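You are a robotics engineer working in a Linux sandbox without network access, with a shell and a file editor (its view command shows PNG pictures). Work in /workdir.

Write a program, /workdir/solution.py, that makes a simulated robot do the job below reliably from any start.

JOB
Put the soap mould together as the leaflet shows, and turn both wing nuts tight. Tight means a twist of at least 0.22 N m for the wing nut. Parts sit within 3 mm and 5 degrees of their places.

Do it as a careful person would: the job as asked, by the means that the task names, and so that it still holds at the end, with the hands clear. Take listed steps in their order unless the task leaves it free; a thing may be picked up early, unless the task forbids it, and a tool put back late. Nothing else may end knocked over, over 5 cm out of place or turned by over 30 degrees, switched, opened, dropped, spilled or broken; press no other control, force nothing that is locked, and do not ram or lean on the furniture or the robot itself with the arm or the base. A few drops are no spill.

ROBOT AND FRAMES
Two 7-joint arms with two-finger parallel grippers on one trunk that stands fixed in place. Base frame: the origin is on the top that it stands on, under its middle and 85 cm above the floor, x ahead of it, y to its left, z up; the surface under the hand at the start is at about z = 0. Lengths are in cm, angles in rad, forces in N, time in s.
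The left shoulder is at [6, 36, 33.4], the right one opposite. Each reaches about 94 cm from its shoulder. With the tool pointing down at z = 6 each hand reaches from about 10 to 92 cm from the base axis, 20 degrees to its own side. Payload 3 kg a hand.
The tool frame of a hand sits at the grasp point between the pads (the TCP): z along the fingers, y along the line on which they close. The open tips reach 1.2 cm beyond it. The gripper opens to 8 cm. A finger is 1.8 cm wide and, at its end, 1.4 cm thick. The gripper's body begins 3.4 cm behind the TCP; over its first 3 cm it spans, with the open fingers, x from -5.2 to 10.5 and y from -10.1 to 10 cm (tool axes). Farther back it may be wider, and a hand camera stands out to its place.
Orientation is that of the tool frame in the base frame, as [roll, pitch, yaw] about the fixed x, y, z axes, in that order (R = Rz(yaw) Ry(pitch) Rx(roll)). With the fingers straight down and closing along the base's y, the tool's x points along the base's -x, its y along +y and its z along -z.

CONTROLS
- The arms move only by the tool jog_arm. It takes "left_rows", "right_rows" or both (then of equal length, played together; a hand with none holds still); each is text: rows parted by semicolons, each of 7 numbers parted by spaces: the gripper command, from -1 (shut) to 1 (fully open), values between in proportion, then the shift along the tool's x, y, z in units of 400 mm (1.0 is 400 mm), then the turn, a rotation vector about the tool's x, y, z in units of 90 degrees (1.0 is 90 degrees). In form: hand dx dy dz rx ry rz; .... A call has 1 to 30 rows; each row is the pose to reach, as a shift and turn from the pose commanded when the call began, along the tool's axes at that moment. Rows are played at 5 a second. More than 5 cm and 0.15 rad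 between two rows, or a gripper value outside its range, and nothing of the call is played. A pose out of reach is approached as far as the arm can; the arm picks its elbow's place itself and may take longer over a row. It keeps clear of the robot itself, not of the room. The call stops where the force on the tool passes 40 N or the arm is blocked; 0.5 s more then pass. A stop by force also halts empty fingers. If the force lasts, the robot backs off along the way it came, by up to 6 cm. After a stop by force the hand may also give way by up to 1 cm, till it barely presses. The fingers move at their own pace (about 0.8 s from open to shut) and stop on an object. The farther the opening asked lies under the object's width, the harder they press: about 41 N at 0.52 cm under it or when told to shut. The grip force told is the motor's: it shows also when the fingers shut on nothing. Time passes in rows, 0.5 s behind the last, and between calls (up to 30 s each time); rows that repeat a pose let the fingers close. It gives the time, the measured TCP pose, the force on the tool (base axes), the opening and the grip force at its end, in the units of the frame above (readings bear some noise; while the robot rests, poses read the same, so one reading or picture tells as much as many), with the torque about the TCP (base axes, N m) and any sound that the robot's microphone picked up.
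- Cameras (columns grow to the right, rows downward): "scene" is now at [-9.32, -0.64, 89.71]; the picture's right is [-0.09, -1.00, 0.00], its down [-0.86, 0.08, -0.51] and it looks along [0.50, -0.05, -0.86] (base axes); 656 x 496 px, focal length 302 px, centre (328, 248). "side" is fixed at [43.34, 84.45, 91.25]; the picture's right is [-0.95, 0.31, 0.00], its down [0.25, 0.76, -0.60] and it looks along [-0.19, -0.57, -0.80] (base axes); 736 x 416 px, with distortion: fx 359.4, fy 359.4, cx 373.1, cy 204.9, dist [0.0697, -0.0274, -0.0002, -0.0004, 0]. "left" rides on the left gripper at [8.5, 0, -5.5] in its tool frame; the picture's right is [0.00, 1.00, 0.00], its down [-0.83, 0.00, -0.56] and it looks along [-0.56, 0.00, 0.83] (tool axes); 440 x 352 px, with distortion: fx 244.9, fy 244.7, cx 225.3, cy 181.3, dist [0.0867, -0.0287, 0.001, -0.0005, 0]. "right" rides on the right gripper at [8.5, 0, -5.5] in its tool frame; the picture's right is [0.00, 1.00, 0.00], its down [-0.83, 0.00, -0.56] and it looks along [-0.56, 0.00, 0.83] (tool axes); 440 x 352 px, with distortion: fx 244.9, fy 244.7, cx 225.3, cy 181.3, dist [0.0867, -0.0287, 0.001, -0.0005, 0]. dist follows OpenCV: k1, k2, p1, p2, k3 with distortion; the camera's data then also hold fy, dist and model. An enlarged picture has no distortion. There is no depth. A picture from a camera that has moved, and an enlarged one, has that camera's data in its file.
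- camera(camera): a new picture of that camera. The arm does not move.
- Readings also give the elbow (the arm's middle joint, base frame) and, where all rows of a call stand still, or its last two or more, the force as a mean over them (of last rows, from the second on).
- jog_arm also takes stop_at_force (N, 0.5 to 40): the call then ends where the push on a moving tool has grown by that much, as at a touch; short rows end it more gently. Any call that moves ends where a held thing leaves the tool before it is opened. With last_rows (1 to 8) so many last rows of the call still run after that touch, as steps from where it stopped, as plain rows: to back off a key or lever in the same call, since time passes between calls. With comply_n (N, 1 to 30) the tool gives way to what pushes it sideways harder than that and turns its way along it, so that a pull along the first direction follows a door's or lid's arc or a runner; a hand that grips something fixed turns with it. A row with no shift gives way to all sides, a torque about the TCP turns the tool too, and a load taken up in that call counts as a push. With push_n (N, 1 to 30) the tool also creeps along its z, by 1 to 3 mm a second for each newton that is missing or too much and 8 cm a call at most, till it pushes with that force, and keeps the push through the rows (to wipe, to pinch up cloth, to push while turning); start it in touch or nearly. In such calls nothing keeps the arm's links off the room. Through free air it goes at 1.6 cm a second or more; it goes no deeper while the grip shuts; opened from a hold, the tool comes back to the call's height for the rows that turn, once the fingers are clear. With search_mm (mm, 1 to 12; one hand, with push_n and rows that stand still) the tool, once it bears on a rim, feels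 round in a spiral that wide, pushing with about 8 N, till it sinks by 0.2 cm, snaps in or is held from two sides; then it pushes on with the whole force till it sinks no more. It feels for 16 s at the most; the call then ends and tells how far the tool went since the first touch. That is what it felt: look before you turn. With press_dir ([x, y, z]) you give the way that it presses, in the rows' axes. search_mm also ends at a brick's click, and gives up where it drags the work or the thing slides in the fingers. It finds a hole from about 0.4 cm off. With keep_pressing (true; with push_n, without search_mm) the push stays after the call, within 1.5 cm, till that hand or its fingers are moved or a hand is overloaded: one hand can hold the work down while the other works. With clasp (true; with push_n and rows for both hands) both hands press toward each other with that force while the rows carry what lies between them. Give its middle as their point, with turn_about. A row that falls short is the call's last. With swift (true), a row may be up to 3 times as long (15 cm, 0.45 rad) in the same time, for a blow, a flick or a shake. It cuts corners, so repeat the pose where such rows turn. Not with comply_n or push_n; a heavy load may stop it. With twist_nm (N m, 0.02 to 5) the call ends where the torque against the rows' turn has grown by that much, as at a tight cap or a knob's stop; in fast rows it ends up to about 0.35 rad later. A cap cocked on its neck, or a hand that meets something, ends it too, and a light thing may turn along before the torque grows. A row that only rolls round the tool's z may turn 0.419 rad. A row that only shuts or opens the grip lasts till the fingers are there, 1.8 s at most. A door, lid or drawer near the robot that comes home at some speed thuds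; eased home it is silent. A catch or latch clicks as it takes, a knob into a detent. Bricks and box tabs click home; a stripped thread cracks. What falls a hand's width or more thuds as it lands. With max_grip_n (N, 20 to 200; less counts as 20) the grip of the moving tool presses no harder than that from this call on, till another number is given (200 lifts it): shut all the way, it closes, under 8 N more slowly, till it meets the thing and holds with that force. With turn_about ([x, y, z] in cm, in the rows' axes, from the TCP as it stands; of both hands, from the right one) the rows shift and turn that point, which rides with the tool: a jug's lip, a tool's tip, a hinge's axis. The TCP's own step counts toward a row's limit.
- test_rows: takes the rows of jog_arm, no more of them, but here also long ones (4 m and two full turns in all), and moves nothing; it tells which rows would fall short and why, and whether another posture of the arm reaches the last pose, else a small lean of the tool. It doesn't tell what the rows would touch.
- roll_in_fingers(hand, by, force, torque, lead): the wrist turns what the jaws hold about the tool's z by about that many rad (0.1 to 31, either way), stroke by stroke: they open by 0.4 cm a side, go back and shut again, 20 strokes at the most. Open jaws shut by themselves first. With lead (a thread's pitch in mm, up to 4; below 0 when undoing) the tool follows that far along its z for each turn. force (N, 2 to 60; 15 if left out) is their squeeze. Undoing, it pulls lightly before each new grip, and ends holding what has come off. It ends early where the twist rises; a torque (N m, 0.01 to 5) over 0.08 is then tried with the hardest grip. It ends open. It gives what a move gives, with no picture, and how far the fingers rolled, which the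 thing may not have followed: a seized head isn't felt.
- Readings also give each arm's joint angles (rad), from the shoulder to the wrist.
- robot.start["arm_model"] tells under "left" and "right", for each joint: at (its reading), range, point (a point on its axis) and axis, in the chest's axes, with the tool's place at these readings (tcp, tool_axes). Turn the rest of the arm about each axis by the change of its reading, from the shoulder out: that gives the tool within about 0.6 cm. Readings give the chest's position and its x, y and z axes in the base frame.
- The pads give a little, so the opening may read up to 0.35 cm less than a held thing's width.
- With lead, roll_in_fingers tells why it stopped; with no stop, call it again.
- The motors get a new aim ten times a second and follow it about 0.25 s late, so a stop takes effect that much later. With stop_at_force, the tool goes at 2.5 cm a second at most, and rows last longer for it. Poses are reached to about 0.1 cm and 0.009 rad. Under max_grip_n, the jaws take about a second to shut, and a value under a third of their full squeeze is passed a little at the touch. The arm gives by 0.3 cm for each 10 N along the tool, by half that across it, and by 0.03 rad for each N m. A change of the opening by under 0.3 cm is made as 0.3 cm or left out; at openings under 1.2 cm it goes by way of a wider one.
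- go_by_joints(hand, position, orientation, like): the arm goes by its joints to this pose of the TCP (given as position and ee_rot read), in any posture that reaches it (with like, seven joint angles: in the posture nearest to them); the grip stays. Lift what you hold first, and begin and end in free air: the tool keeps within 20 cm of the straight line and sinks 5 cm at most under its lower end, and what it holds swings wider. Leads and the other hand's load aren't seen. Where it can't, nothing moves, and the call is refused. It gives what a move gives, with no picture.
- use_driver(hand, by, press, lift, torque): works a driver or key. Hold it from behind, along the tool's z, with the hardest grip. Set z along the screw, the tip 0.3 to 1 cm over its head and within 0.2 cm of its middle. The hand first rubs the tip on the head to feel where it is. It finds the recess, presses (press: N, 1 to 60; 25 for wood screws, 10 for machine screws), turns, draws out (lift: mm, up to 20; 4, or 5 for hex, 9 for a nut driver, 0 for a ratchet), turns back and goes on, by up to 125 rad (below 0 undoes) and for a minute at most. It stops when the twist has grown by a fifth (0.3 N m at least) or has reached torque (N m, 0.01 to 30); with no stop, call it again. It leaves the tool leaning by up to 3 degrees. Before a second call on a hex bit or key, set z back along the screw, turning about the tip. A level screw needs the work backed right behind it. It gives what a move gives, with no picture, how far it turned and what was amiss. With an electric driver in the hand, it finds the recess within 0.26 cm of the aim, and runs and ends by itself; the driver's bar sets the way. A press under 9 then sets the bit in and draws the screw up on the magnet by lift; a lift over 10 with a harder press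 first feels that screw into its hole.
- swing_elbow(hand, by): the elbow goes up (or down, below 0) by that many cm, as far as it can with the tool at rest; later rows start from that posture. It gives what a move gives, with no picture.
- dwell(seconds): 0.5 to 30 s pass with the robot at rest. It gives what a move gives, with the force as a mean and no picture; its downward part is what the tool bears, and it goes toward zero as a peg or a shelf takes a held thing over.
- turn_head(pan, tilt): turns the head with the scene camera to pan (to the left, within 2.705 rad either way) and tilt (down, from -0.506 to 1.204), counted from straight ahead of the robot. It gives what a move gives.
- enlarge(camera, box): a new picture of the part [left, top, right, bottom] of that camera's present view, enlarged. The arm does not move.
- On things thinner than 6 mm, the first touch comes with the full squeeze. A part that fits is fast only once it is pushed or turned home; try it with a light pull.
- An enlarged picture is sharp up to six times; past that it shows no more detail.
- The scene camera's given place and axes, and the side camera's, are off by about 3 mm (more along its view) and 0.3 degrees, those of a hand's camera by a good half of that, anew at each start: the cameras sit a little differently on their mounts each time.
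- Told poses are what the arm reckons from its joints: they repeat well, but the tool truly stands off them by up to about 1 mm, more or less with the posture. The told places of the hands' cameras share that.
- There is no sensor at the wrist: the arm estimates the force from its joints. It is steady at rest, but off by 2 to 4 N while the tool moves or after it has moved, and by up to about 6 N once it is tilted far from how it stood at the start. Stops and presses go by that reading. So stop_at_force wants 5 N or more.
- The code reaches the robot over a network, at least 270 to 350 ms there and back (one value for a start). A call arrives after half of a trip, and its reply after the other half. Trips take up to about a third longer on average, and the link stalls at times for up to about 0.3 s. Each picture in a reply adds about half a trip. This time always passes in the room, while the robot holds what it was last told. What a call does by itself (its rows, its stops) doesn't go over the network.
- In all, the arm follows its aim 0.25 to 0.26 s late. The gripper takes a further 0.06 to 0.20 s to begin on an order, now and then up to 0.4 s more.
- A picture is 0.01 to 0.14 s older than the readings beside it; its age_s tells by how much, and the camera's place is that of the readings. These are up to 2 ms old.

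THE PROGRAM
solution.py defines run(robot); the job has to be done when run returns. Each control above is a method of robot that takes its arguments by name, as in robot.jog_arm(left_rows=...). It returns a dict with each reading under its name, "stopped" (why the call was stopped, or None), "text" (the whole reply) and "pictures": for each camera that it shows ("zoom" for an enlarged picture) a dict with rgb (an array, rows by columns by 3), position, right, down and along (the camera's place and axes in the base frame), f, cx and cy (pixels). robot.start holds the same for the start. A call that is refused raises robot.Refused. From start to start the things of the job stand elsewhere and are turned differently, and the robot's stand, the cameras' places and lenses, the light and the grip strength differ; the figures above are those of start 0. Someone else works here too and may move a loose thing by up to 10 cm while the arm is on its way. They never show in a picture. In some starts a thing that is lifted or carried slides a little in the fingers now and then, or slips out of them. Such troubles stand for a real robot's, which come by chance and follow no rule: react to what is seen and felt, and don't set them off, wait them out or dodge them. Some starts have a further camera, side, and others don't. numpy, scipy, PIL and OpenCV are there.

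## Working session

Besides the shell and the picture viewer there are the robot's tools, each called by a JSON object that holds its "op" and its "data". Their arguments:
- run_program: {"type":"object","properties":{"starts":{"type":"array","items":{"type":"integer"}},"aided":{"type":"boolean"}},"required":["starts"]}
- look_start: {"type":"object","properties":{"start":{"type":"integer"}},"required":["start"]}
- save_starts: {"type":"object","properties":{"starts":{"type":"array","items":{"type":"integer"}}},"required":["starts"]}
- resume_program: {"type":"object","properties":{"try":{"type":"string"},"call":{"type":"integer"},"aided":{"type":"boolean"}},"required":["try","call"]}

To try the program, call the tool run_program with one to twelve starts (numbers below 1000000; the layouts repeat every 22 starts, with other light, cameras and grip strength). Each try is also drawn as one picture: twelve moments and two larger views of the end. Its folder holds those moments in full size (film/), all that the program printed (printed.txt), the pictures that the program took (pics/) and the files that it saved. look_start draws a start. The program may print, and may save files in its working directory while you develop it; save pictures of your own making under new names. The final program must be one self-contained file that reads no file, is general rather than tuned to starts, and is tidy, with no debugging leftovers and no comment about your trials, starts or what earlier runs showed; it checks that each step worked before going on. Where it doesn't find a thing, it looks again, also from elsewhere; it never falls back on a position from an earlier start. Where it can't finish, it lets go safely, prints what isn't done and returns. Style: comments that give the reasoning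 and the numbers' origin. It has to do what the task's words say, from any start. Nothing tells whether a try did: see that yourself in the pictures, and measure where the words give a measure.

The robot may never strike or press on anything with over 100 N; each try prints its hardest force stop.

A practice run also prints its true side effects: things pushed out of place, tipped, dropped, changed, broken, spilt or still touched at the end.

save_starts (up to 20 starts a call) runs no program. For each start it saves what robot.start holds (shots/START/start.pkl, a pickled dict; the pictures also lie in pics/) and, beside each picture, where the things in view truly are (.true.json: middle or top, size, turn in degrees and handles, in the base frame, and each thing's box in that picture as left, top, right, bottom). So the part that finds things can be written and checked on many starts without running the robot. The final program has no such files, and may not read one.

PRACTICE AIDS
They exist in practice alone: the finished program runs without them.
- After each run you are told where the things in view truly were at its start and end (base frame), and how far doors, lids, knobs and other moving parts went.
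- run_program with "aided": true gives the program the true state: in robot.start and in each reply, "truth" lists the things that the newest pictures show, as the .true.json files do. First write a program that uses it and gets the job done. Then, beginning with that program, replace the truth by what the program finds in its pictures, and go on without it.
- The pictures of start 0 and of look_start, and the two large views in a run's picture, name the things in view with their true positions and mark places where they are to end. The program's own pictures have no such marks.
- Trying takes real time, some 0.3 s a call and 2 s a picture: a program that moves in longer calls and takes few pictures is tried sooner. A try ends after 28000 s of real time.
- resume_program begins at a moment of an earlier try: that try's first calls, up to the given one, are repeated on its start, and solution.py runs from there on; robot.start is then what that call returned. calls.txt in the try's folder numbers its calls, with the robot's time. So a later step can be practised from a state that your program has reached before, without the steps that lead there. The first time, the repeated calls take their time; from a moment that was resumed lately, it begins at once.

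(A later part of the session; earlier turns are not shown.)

```bash
cd /workdir && sed -n 1551,1900p solution.py
```

```text
def handiness(arms, part, where):
    """From 0 to 1: how well hands get at a part that is left on the floor at some pose."""
    bench, poses = arms[0].bench, [where]
    if part.kind == "wing nut" and abs(where[2, 2]) < 0.7:  # on its side, it may roll either way
        level = tool_pose(carry(where, part.shape.middle), Z, where[:3, 2] * (1, 1, 0))
        poses = [level @ turn(Z, roll) @ pose(-part.shape.middle) for roll in (NUT_ROLL, -NUT_ROLL)]
    counts = []
    for where in (bench.laid(part.shape, each) for each in poses):
        tools = np.reshape([where @ grasp.tool for _, grasp in ways_to_hold(bench, part, where)], (-1, 4, 4))
        stances = {(tuple(tool[:3, 3].round()), *bearing) for tool, *bearing in zip(tools, *bearings(tools))}
        ways = {stance[1:] for stance in stances if any(rough_reach(arm, *stance) < 4 for arm in arms)}
        counts.append(min(len(ways), 4))
    return np.sqrt(counts).mean() / 2


def ways_to_catch(arms, part):
    """Plans, as yet without a target, to get the fingers' tips onto a part, or astride a nut's hub."""
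    spots = carry(part.pose, part.shape.spots)
    aside = np.linalg.norm((spots - part.middle)[:, :2], axis=1)
    # Fingers flat on a part hold it no better than the board does; a wedged hub, 2 cm across its corners, is safer.
    holds = [(np.r_[part.middle[:2], spots[aside < aside.min() + 1, 2].max()], 0, 5)]
    holds += [(carry(part.pose, 0.6 * Z), 2, 0)] if part.kind == "wing nut" else []
    # The raised wing of a lying nut gives way by 6 mm.
    obstacles, plans = np.concatenate([arms[0].bench.boxes((part,)), lifted(part.boxes, -0.6)]), []
    for point, width, effort in holds:
        # The lower edge of the tips is 3 mm over the point. Astride, they close across the hub to within 33 degrees.
        tools = np.array([from_above(point + 0.3 * Z, heading * 30 * DEG, tilt * 10 * DEG) @ shift(tilt / 5, 0, -1.2)
                          for heading in range(12) for tilt in range(-4, 5)])
        tools = tools[np.abs(tools[:, :3, 1] @ part.pose[:3, 2]) < 0.55] if width else tools
        costs = crowding(obstacles, tools, [width] * len(tools)) + effort + np.abs(bearings(tools)[1]) / 2
        found = [Plan(arm, part, Grasp(inv(part.pose) @ tool, width), None, cost + arm.approach(tool)[1])
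                 for tool, cost in zip(tools, costs) if cost < np.inf for arm in arms]
        plans += sorted((plan for plan in found if plan.cost < np.inf), key=lambda plan: plan.cost)[:16]
    return plans


def plan_drag(arms, part):
    """For a part that no grasp gets at: how to catch it, and where to draw it, out into the open. Or None."""
    bench, corners, starts, plans = arms[0].bench, carry(part.pose, part.shape.corners), ways_to_catch(arms, part), []
    if not starts:
        return None
    obstacles, bottom = bench.boxes((part,)), corners[:, 2].min()
    tools = np.array([part.pose @ start.grasp.tool for start in starts])
    stances = list(zip(*bearings(tools)))

    def room(move):
        """How far the moved part is from the things that rise above what it lies on."""
        rising = obstacles[:, 2, 3] + np.abs(obstacles[:, 2, :3]).sum(1) > bottom + move[2] + 0.3
        return clearance(pose(move) @ part.boxes, obstacles[rising], 1.5)

    for length, bearing in itertools.product((3, 6, 10), np.arange(12) * 30 * DEG):
        move = carry(turn(Z, bearing), length * X)
        if min(room(share * move) for share in spread(length, 0.7)) < min(room(0 * move), 0.2) - 0.05:
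            continue
        crowded = np.max([crowding(obstacles, pose(share * move) @ tools, [start.grasp.width for start in starts])
                          for share in (*spread(length, 2.5), 1)], 0)
        move[2] = min(0, bench.floor(corners + move).min() - bottom)
        target, end = pose(move) @ part.pose, tuple((part.middle + move + Z).round())
        plan = cheapest(start._replace(target=target, cost=start.cost + more + rough_reach(start.arm, end, *stance))
                        for start, stance, more in zip(starts, stances, crowded) if more < np.inf)
        if plan and plan.cost < np.inf:
            # Best is where it can be taken; next best, on toward the open ground beside the racks.
            to_go = min(np.linalg.norm(carry(bench.frame, (-15, y, 0)) - part.middle - move) for y in (-19, 19))
            been = sum(gap(target, each)[0] < 2 for each in part.visited)
            plans.append(plan._replace(cost=plan.cost + 0.1 * length + 0.3 * to_go + 3 * been
                                       - 2 * room(move) - 12 * handiness(arms, part, target)))
    return cheapest(plans)


def meetings(giver, given, taken):
    """Poses in the air for a part that two hands hold by these grasps, each wrist on its own side."""
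    wrists = np.array([carry(grasp.tool, -20 * Z) for grasp in (given, taken)])
    middle = (given.tool[:3, 3] + taken.tool[:3, 3]) / 2
    leftward = unit(wrists[0] - wrists[1]) * np.sign(giver.chain.shoulder[1])
    upward = np.cross(np.cross(leftward, wrists.mean(0) - middle + (0.1, 0.2, 0.3)), leftward)
    return [shift(x, 0, z) @ turn(Z, yaw * DEG) @ turn(Y, lean * DEG) @ inv(tool_pose(middle, leftward, upward))
            for lean, (x, z), yaw in itertools.product((0, -30), ((33, 26), (38, 36)), (0, 25, -25))]


def plan_handover(arms, part, seat):
    """Two plans for a board or a block: one arm holds it out, the other takes it on into the seat. Or None."""
    bench = arms[0].bench

    def within_reach(arm, where):
        ways = ((cost + arm.approach(where @ grasp.tool)[1], grasp) for cost, grasp in ways_to_hold(bench, part, where))
        return [Plan(arm, part, grasp, where, cost)
                for cost, grasp in itertools.islice((way for way in ways if way[0] < np.inf), 30)]

    pairs = [pair for giver, taker in (arms, arms[::-1]) for pair in itertools.product(
        within_reach(giver, part.pose),
        [plan for _, where in seat_poses(bench, part.kind, seat) for plan in within_reach(taker, where)])]
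    for give, receive in sorted(pairs, key=lambda pair: pair[0].cost + pair[1].cost):
        # Each hand comes or goes along its fingers, and the robot keeps 2 cm between them.
        hands = [plan.grasp.tool @ np.array([shift(z=-back) for back in (0, 3, 6)])[:, None]
                 @ hand_boxes(opening_for(plan.grasp.width) + 1) for plan in (give, receive)]
        if min(clearance(hands[0], hands[1][0]).min(), clearance(hands[1], hands[0][0]).min()) < 2.2:
            continue
        for meeting in meetings(give.arm, give.grasp, receive.grasp):
            arms_there, strain = [], 0
            for plan, hand in zip((give, receive), hands):
                tool = meeting @ plan.grasp.tool
                joints, cost = plan.arm.posture(tool, None, tool @ shift(z=-6))
                strain += cost + 9 * (clearance(meeting @ hand, bench.boxes((part,))).min() < 2)
                if strain > 2:
                    break
                arms_there.append(np.concatenate([plan.arm.chain.limbs(joints)[0], meeting @ hand[0]]))
            else:
                if clearance(*arms_there) > 2.2:
                    return give._replace(target=meeting), receive
    return None


# ----------------------------------------------------------------------------
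# Taking and placing
# ----------------------------------------------------------------------------

class Lost(Setback):
    """A part is not where it was thought to be."""

    def __init__(self, part, how):
        super().__init__(f"the {part.kind} {how}")
        self.part = part


def steer(arm, goal, **options):
    """Straight to a tool pose. Going on from the commanded pose takes out what the arm lags by."""
    return arm.line(goal @ inv(arm.pose) @ arm.aim, **options)


def lower(arm, goal, force):
    """Down to a tool pose and 3 mm on, as the arm gives that much. Returns how far over it the tool stops."""
    steer(arm, lifted(goal, -0.3), stride=0.4, stop_at_force=force)
    return arm.pose[2, 3] - goal[2, 3]


def work_in(arm, goal):
    """The same for a fit, which has only 0.6 mm of play: where the part bears on a rim, it feels round for its way."""
    short, before = lower(arm, goal, 8), np.inf
    while 0.25 < short < before - 0.15:
        arm.play([arm.aim] * 2, push_n=10, search_mm=3, press_dir=(-arm.aim[2, :3]).tolist())
        short, before = arm.pose[2, 3] - goal[2, 3], short
    return short


def check_grip(arm):
    """The jaws stay apart by the part's width, less the give of the pads, while they hold it."""
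    part = arm.held
    part.pose = arm.pose @ arm.hold
    if not max(arm.grasp.width - 0.45, 0.15) < arm.width < arm.grasp.width + 0.3:
        arm.held = None
        # The first place to look for it is on whatever lies under the hand.
        falls = np.array([lifted(part.pose, -depth) for depth in np.arange(0, 60, 0.5)])
        part.pose = falls[(clearance(falls[:, None] @ part.shape.boxes, arm.bench.boxes((part,))) < 0).argmax()]
        raise Lost(part, "is not in the fingers")


def close_on(arm, part, grasp):
    """Shuts the fingers on a part. The pads bring it into their plane and leave it as it is otherwise."""
    off = step_of(inv(arm.pose) @ part.pose @ grasp.tool) * (1, 0, 1, 0, 1, 0)
    arm.grip(0)
    arm.held, arm.grasp, arm.hold = part, grasp, from_step(off) @ inv(grasp.tool)
    check_grip(arm)


def look_at_hold(arm, picture):
    """Measures how the part lies in the fingers.

    One view can hardly tell a shift along the part from one toward the camera, so a slide counts
    only where it explains the picture clearly better than a firm hold does.
    """
    part = arm.held
    fits = [fit_pose(part.shape, arm.pose @ arm.hold, [picture], (slide, 0.05, slide, 0.003, swing, 0.01),
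                     [], reach, arm.pose[:3, :3])
            for slide, swing, reach in ((0.04, 0.01, 0.15), (0.3, 0.08, 0.3), (0.6, 0.2, 0.8))]
    where, support = fits[np.argmax([support - 0.04 * k for k, (_, support) in enumerate(fits)])]
    if support < 0.35:
        raise Setback(f"the {part.kind} does not lie in the fingers as it should")
    arm.hold, part.pose = inv(arm.pose) @ where, where


def reach_for(plan, opening):
    """Brings the hand over a part and looks where exactly that is."""
    arm, part = plan.arm, plan.part
    arm.other.park()
    arm.grip(opening)
    arm.hover(part.pose @ plan.grasp.tool, 5)
    picture = snap(arm, np.r_[carry(part.pose, part.shape.corners), around(part.middle, 3.5)])
    where, support = fit_pose(part.shape, part.pose, [picture], (0.2, 0.2, 0.02, 0.01, 0.01, 0.05),
                              arm.bench.hiders((part,)), 0.35)
    if support < 0.4 or gap(where, part.pose)[1] > 10 * DEG:
        raise Lost(part, "is no longer where it was")
    part.pose = where
    part.visited.append(where)


def touch_down(arm, goal, beyond, force):
    """Down to a tool pose and so far beyond it, the last 6 mm slowly; returns whether the fingers met something."""
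    if arm.line(lifted(goal, 2.5), stride=0.5, stop_at_force=8):
        raise Setback(f"the {arm.side} hand is held up on its way down")
    return (steer(arm, lifted(goal, 0.6), stride=0.5, stop_at_force=8)
            or steer(arm, lifted(goal, -beyond), stride=0.1, stop_at_force=force))


def take(plan):
    """Takes the part and lifts it clear."""
    arm, part, grasp = plan.arm, plan.part, plan.grasp
    reach_for(plan, opening_for(grasp.width))
    # A lying nut gets away from fingers that are even 1 mm off the floor, so there they bear on it with some 6 N.
    goal, (beyond, force) = part.pose @ grasp.tool, (0, 8) if grasp.firm else (0.25, 14)
    if touch_down(arm, goal, beyond, force) and gap(goal, arm.pose)[0] > 0.3:
        raise Lost(part, "was not found by the fingers")
    close_on(arm, part, grasp)
    arm.line(arm.above(arm.aim, 2), stride=1.5)
    check_grip(arm)


def drag(plan):
    """Draws a part along the floor under the fingers' tips, which are shut or have a nut's hub wedged between them."""
    arm, part, width = plan.arm, plan.part, plan.grasp.width
    move = (plan.target - part.pose)[:3, 3]
    level, opening = move * (1, 1, 0), opening_for(width) if width else 0
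    reach_for(plan, opening)
    touched = touch_down(arm, part.pose @ plan.grasp.tool, 0.4 if width else 1, 8)
    if width:
        arm.grip(1.35)  # shut any further, the pads would ride up over the hub
    elif not touched:
        raise Lost(part, "was not found by the fingers")
    start, count = arm.pose, round(np.linalg.norm(level) / 0.4)
    arm.play([pose(level * k / count) @ arm.aim for k in range(count + 1)],
             push_n=7, press_dir=(-start[2, :3]).tolist())
    went = (arm.pose - start)[:3, 3]
    arm.grip(opening)
    arm.line(arm.above(arm.aim, 5), stride=2)
    if went[2] < move[2] - 0.7:
        raise Lost(part, "got away from under the fingers")
    part.pose = pose(went * (1, 1, 0) + move - level) @ part.pose


def hand_over(give, receive):
    """One arm takes the part and holds it out; the other takes it from there."""
    giver, taker, part = give.arm, receive.arm, give.part
    take(give)
    giver.travel(give.target @ give.grasp.tool)
    check_grip(giver)
    look_at_hold(giver, snap(giver))
    taker.grip(opening_for(receive.grasp.width) + 1)
    taker.travel(part.pose @ receive.grasp.tool @ shift(z=-6))
    check_grip(giver)
    in_front = [(CUBE, each) for each in giver.pose @ hand_boxes(giver.width)]
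    part.pose, support = fit_pose(part.shape, part.pose, [snap(taker)], (0.15,) * 3 + (0.02,) * 3, in_front, 0.4)
    if support < 0.35 or steer(taker, part.pose @ receive.grasp.tool, stride=0.5, stop_at_force=8):
        taker.line(taker.aim @ shift(z=-6))
        raise Setback(f"the {taker.side} hand does not get at the {part.kind}")
    close_on(taker, part, receive.grasp)
    giver.held = None
    giver.grip(opening_for(give.grasp.width) + 1)
    giver.line(giver.aim @ shift(z=-6))
    giver.park()
    check_grip(taker)


def let_go(arm):
    """Opens the fingers and rises clear of the part."""
    part, arm.held = arm.held, None
    part.pose = arm.pose @ arm.hold
    arm.grip(opening_for(arm.grasp.width))
    arm.line(arm.above(arm.aim, 5), stride=2)


def bring(arm, target, height):
    """Carries the held part to some height over a pose, and measures its hold there."""
    arm.hover(target @ inv(arm.hold), height)
    check_grip(arm)
    look_at_hold(arm, snap(arm))


def set_down(arm, target):
    """Puts the held part on the table or the board."""
    bring(arm, target, 3)
    goal = target @ inv(arm.hold)
    arm.line(lifted(goal, 1), stride=0.5)
    lower(arm, goal, 5)
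    check_grip(arm)
    arm.line(lifted(arm.aim, 0.15))  # pressed on the floor, a leaning part would be flicked away
    let_go(arm)


def put_back(arm):
    """Returns the held part to where it was taken from or, with no way there, lowers it onto what is under it."""
    part = arm.held
    try:
        arm.hover(part.visited[-1] @ inv(arm.hold), 3)
        work_in(arm, part.visited[-1] @ inv(arm.hold))
    except Setback:
        lower(arm, lifted(arm.pose, -carry(arm.pose @ arm.hold, part.shape.corners)[:, 2].min()), 5)
    let_go(arm)


# How far over its seat each kind first meets the mould.
ENTRY = {"side": BASE_TOP - GROOVE_FLOOR, "long divider": BASE_TOP - GROOVE_FLOOR, "end": MOULD_TOP - BASE_TOP,
         "cross divider": MOULD_TOP - BASE_TOP, "clamp block": STUD_TOP - BASE_TOP, "wing nut": STUD_TOP - THREAD_TOP}


def see_mould(bench, picture):
    """The mould's frame as a picture has it, which takes out the 1 to 3 mm that arm and camera are off by there."""
    boards = [part for part in bench.seated() if part.is_board]
    shape = assembly(tuple((part.kind, *step_of(part.seat).round(6)) for part in boards))
    # The boards' edges lie only 4 mm apart, so a single fit may take one for its neighbour.
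    fits = [fit_pose(shape, bench.frame, [picture], reach * np.array([0.4, 0.4, 0.2, 0.008, 0.008, 0.02]),
                     bench.hiders(boards)[1:], reach) for reach in (0.25, 0.4, 0.6)]
    return max(fits, key=lambda fit: fit[1])[0]


def put_in(arm, target):
    """Puts the held part into its seat, steering by pictures that show both it and the base."""
    part, bench = arm.held, arm.bench
    seat, entry = inv(bench.frame) @ target, ENTRY[part.kind]
    bring(arm, target, entry + 2)
    for _ in range(3):
        arm.line(lifted(target, entry + 1.5) @ inv(arm.hold))
        for height in (0.8, 0.3):
            picture = snap(arm)
            check_grip(arm)
            look_at_hold(arm, picture)
            goal = see_mould(bench, picture) @ seat @ inv(arm.hold)
            steer(arm, lifted(goal, entry + height))
        short = work_in(arm, goal)
        check_grip(arm)
        if short < 0.35:
            let_go(arm)
            return check_seat(arm, part, target)
        arm.line(lifted(arm.aim, entry + 1 - short), stride=1)
    raise Setback(f"the {part.kind} stops {10 * short:.0f} mm over its seat")


def in_place(part, target):
    """Whether a part is within the job's 3 mm and 5 degrees of its place. A nut may have gone on down its thread."""
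    off, angle = part.middle - carry(target, part.shape.middle), gap(part.pose, target)[1]
    if part.kind == "wing nut":
        return np.linalg.norm([*off[:2], max(off[2], 0)]) < 0.3 and angle < 20 * DEG
    return np.linalg.norm(off) < 0.3 and angle < 4.5 * DEG


def check_seat(arm, part, target):
    """Looks whether the part, let go, stands in its seat."""
    bench = arm.bench
    picture = snap(arm, np.r_[carry(target, part.shape.corners), around(part.middle, 6)])
    part.pose = target
    frame = see_mould(bench, picture)
    where, support = fit_pose(part.shape, frame @ inv(bench.frame) @ target, [picture],
```

```bash
cd /workdir && sed -n 1901,2209p solution.py
```

```text
                              (0.1, 0.1, 0.1, 0.05, 0.05, 0.05), bench.hiders((part,)), 0.25)
    part.pose = bench.frame @ inv(frame) @ where
    if support < 0.35 or not in_place(part, target):
        raise Lost(part, "does not stand in its seat")
    part.pose, part.seat = target, inv(bench.frame) @ target


# ----------------------------------------------------------------------------
# Tightening
# ----------------------------------------------------------------------------

# The fingers work as a spanner: 2.2 cm apart and across the wings, they meet them after 43 degrees.
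# Squeezed between the pads instead, the wings' tips would cam out before the nut is tight.
SPANNER, CLEAR_OF_WINGS, PLAY = 2.2, 5.4, 43 * DEG
TWIST = 0.7  # N m: the 0.22 asked for, the 0.3 by which the arm's reading may be off, and some to spare


def spin(arm, angle, stride=0.4, **options):
    """Turns the hand about its fingers, clockwise from above. Returns why it stopped, if it did."""
    start, count = arm.aim, int(np.ceil(abs(angle) / stride))
    stopped = arm.play([start @ turn(Z, angle * k / count) for k in (*range(1, count + 1), count)], **options)
    if stopped:
        arm.aim = start @ turn(Z, yaw_of(inv(start) @ arm.pose))
    return stopped


def tighten(arms, nut):
    """Runs a nut down its stud by half turns, and pulls it tight."""
    bench = arms[0].bench

    def across(where):
        """The hand over the stud, its pads level with the wings all the way down."""
        return from_above((*where[:2, 3], bench.frame[2, 3] + BLOCK_TOP + 2.1), yaw_of(where))

    options = [(arm.approach(tool)[1] + 3 * (arm is not arms[0]), arm, tool)
               for arm in arms for tool in (across(nut.pose), across(nut.pose) @ turn(Z, np.pi))]
    _, arm, tool = min(options, key=lambda option: option[0])
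    arm.other.park()
    arm.grip(CLEAR_OF_WINGS)
    arm.hover(tool, 3)
    stud = see_stud(arm, nut)
    # Each stroke ends at the same roll of the wrist, so that the strokes lie mid-way between its stops.
    end = (np.pi + PLAY) / 2
    spin(arm, (arm.roll + yaw_of(tool) - yaw_of(across(nut.pose)) + end) % np.pi - end - arm.roll)
    if steer(arm, pose(across(stud)[:3, 3], arm.pose[:3, :3]), stride=0.5, stop_at_force=8):
        raise Setback("the fingers do not get down beside the wing nut")
    # 6 mm of thread at a pitch of 1 mm are 12 half turns; some strokes are shorter.
    for _ in range(20):
        arm.grip(SPANNER)
        holds = "torque" in str(spin(arm, end - arm.roll, twist_nm=TWIST))
        if holds:
            # Ease off, and feel slowly that it is the nut that holds against the hand.
            spin(arm, -0.5)
            holds = "torque" in str(spin(arm, 1.1, stride=0.05, twist_nm=TWIST))
        wings = arm.aim @ turn(Z, -PLAY)
        nut.pose = pose(nut.pose[:3, 3]) @ turn(Z, yaw_of(wings))
        spin(arm, -0.5)
        arm.grip(CLEAR_OF_WINGS)
        if holds:
            break
        spin(arm, yaw_of(inv(arm.aim) @ wings) - np.pi * (arm.roll > PLAY))
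    else:
        raise Setback("the wing nut does not get tight")
    arm.line(lifted(wings, 3))
    see_stud(arm, nut)
    if nut.pose[2, 3] - bench.frame[2, 3] > BLOCK_TOP + 0.3:
        raise Setback("the wing nut is stuck above its block")
    nut.tight = True


def see_stud(arm, nut):
    """Measures how high a nut is on its stud and how its wings stand. Returns the stud's foot, as the arm has it."""
    bench, picture = arm.bench, snap(arm, around(nut.middle, 8))
    frame = see_mould(bench, picture)
    stud = frame @ shift(*nut.seat[:2, 3])
    fits = [fit_pose(nut.shape, stud @ shift(z=height) @ turn(Z, yaw_of(nut.pose) + off * DEG), [picture],
                     (0.03, 0.03, 0.2, 0.01, 0.01, 0.2), bench.hiders((nut,)), 0.3)
            for height in (BLOCK_TOP, THREAD_TOP) for off in (0, -15, 15)]
    where, support = max(fits, key=lambda fit: fit[1])
    if support < 0.35:
        raise Lost(nut, "is not to be seen on its stud")
    nut.pose = bench.frame @ inv(frame) @ where
    return stud


# ----------------------------------------------------------------------------
# The job
# ----------------------------------------------------------------------------

QUARTER = turn(Z, 90 * DEG)
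# The leaflet's steps: each part's kind and its seat in the frame of the mould. A nut goes as
# far as the start of its thread; a block's lip points at the middle.
LEAFLET = ([("side", shift(x, 0, GROOVE_FLOOR) @ QUARTER) for x in (SIDE_X, -SIDE_X)]
           + [("long divider", shift(0, 0, GROOVE_FLOOR) @ QUARTER)]
           + [("end", shift(0, y, BASE_TOP)) for y in (END_Y, -END_Y)]
           + [("cross divider", shift(0, y, BASE_TOP)) for y in (0, CELL_Y, -CELL_Y)]
           + [("clamp block", shift(0, way * STUD_Y, BASE_TOP) @ turn(Z, -way * 90 * DEG)) for way in (1, -1)]
           + [("wing nut", shift(0, y, THREAD_TOP)) for y in (STUD_Y, -STUD_Y)])
KIT = collections.Counter(kind for kind, _ in LEAFLET)
# Places for the camera that between them look behind everything on the bench.
OUTLOOKS = [(31, -3, 50), (28, -20, 42), (30, 16, 42), (42, -6, 42)]


class Job:
    def __init__(self, robot):
        readings, self.bench = dict(robot.start), Bench()
        self.left, self.right = (Arm(robot, side, readings, self.bench) for side in ("left", "right"))
        self.left.other, self.right.other = self.right, self.left

    @property
    def arms(self):
        """Both arms, the one that is over the bench first."""
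        return sorted((self.left, self.right), key=lambda arm: abs(arm.pose[1, 3]))

    def loose(self, kind):
        return [part for part in self.bench.parts if part.kind == kind and part.seat is None]

    def missing(self, kind):
        return KIT[kind] - sum(part.kind == kind for part in self.bench.parts)

    # Finding things

    def survey(self):
        """Finds the base, measures both cameras on it and finds the parts."""
        bench = self.bench
        for arm in self.arms:
            arm.line(shift(-8, 0, max(4, 38 - arm.aim[2, 3])) @ arm.aim)
        for eye in OUTLOOKS:
            overlook(self.left, eye)
            picture = mosaic(self.left)
            frame, support = find_base(picture)
            if support > 0.45:
                break
        else:
            raise Setback("the base is nowhere to be seen")
        bench.frame = frame
        bench.parts = [Part(kind, frame @ slot) for kind, slot in SLOTS]
        calibrate(self.left, [picture])
        picture.wood = self.left.wood
        for part, (_, slot) in zip(bench.parts, SLOTS):
            part.pose = bench.frame @ slot
        play = (0.3, 0.05, 0.02, 0.02, 0.005, 0.005)  # a board can slide along its slot and lean a little
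        bench.parts = [part for part in bench.parts
                       if verify(part.kind, part.pose, [picture], bench.hiders((part,)), play, 0.3)[1] > 0.45]
        self.search(picture)
        calibrate(self.right)

    def search(self, picture):
        """Looks closely at whatever in a wide picture may be a missing part."""
        bench = self.bench
        guesses = {kind: [Part(kind, where) for where, score in sightings(kind, picture, bench) if score > 0.35]
                   for kind in KIT if self.missing(kind)}
        likely = {kind: parts[:self.missing(kind)] for kind, parts in guesses.items()}
        bench.parts += sum(likely.values(), [])  # to keep the hand off them meanwhile
        for kind, parts in guesses.items():
            for part in parts[:len(likely[kind]) + 2]:
                if part in bench.parts or self.missing(kind):
                    self.confirm(part)

    def confirm(self, part):
        """Keeps a part among the known ones only if close pictures show it near its pose."""
        bench = self.bench
        edgewise = carry(part.pose, [(x, 0, z) for x in (-12, 0, 12) for z in (-20, 25)]) if part.is_board else ()
        calibrated = [arm for arm in self.arms if arm.wood is not None]
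        pictures = close_ups(calibrated, part.middle, part.shape.size / 2, edgewise)
        if part in bench.parts:
            bench.parts.remove(part)
        if pictures:
            where, support = recognise(part.kind, pictures, part.middle, bench)
            if support > 0.48:
                part.pose, part.seat, part.tight = at_rest(bench, part, where), None, False
                bench.parts.append(part)

    def find(self, kind, seat):
        """Looks until no part of a kind is missing: in the seat, which it may have slipped into, then all over."""
        if self.missing(kind):
            self.confirm(Part(kind, self.bench.frame @ seat))
        for eye in OUTLOOKS:
            if self.missing(kind):
                overlook(self.left, eye)
                self.search(mosaic(self.left))
        if not self.loose(kind):
            raise Stuck(f"no {kind} is to be seen")

    # Putting together

    def fit_next(self, kind, seat):
        """One move toward a step of the leaflet: the plainest that is open."""
        self.left.errand = self.right.errand = None
        for part in self.loose(kind):
            if kind == "wing nut" and np.abs(part.pose[2, [0, 2]]).max() < np.sin(NUT_ROLL / 2):
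                self.confirm(part)  # it lay with level wings when it was seen, and may have rolled since
        self.find(kind, seat)
        parts, arms = self.loose(kind), self.arms
        for part, (_, target) in itertools.product(parts, seat_poses(self.bench, kind, seat)):
            if in_place(part, target):
                part.seat = inv(self.bench.frame) @ target
                return
        plan = cheapest(plan_fit(arms, part, seat) for part in parts)
        if not parts[0].is_board and (plan is None or plan.cost > AWKWARD):
            detour = cheapest(plan_detour(arms, part, seat) for part in parts)
            if detour and detour is cheapest([plan, detour]):
                take(detour)
                set_down(detour.arm, detour.target)
                return self.confirm(detour.part)
        if plan:
            take(plan)
            return put_in(plan.arm, plan.target)
        for part in parts:
            if kind != "wing nut" and (plans := plan_handover(arms, part, seat)):
                hand_over(*plans)
                return put_in(plans[1].arm, plans[1].target)
        # Only what lies on the floor can be dragged, not what has come to lie on the mould.
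        if plan := cheapest(plan_drag(arms, part) for part in parts if part.middle[2] < 4.5):
            drag(plan)
            return self.confirm(plan.part)
        for part in parts:
            self.confirm(part)
        raise Stuck(f"no hand gets at the {kind}")

    def free_hands(self):
        """Gets both hands empty and into free air. Returns the parts that they held."""
        held = [arm.held for arm in self.arms if arm.held]
        for arm in self.arms:
            if arm.held:
                with contextlib.suppress(Lost):
                    check_grip(arm)
                    put_back(arm)
            if arm.opening == 0:
                arm.grip(opening_for(arm.width))
            if arm.pose[2, 3] < 15:
                arm.line(arm.above(arm.aim, 4))
        return held

    def recover(self, setback):
        """Notes where a move went wrong, so that the next plan is another, and looks for what has gone astray."""
        print(f"Setback: {setback}")
        lost = [setback.part] if isinstance(setback, Lost) else []
        for arm in self.arms:
            if arm.errand is not None:
                arm.mishaps.append((arm.errand, 1 if lost else 4))
                arm.errand = None
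        for part in lost + self.free_hands():
            self.confirm(part)

    def fitted(self, kind, seat):
        """The part of that kind that is in a seat, if one is."""
        return next((part for part in self.bench.seated() if part.kind == kind and gap(part.seat, seat)[0] < 1), None)

    def is_done(self, kind, seat):
        part = self.fitted(kind, seat)
        return part is not None and (kind != "wing nut" or part.tight)

    def steps_left(self):
        return [kind for kind, seat in LEAFLET if not self.is_done(kind, seat)]

    def assemble(self):
        for kind, seat in LEAFLET:
            # A lying nut takes up to six moves, and more if it falls. Three looks that bring up no way on are enough.
            patience = 24
            while not self.is_done(kind, seat):
                part = self.fitted(kind, seat)
                if patience <= 0:
                    raise Setback(f"the {kind} is not {'tight' if part else 'in'}")
                patience -= 1
                try:
                    if part:
                        tighten(self.arms, part)
                    else:
                        self.fit_next(kind, seat)
                except Setback as setback:
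                    patience -= 7 if isinstance(setback, Stuck) else 0
                    self.recover(setback)

    def inspect(self):
        """A last look at the whole mould, and a closer one where a part does not show clearly in its seat."""
        bench = self.bench

        def look(point, radius):
            pictures = close_ups(self.arms, point, radius) or []
            for picture in pictures:
                picture.camera = bench.frame @ inv(see_mould(bench, picture)) @ picture.camera
            return pictures

        def shows(part, pictures):
            fits = [verify(part.kind, part.pose, [picture], bench.hiders((part,)), (0.1,) * 3 + (0.02,) * 3, 0.25)
                    for picture in pictures]
            return any(support > 0.4 and gap(where, part.pose)[0] < 0.3 for where, support in fits)

        whole = look(carry(bench.frame, MOULD_TOP * Z), 13)
        for part in bench.seated():
            if not (shows(part, whole) or shows(part, look(part.middle, 7))):
                part.seat = None
                raise Setback(f"a {part.kind} does not show in its seat")


def run(robot):
    job = Job(robot)
    try:
        job.survey()
        job.assemble()
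        job.inspect()
        print("The mould is together and both wing nuts are tight.")
    except Exception as reason:  # whatever the trouble is, the hands still have to let go and get clear
        print(f"Not done: {reason}. Steps left: {', '.join(job.steps_left()) or 'none known'}.")
        job.free_hands()
    for arm in job.arms:
        with contextlib.suppress(Setback):
            arm.park()
```

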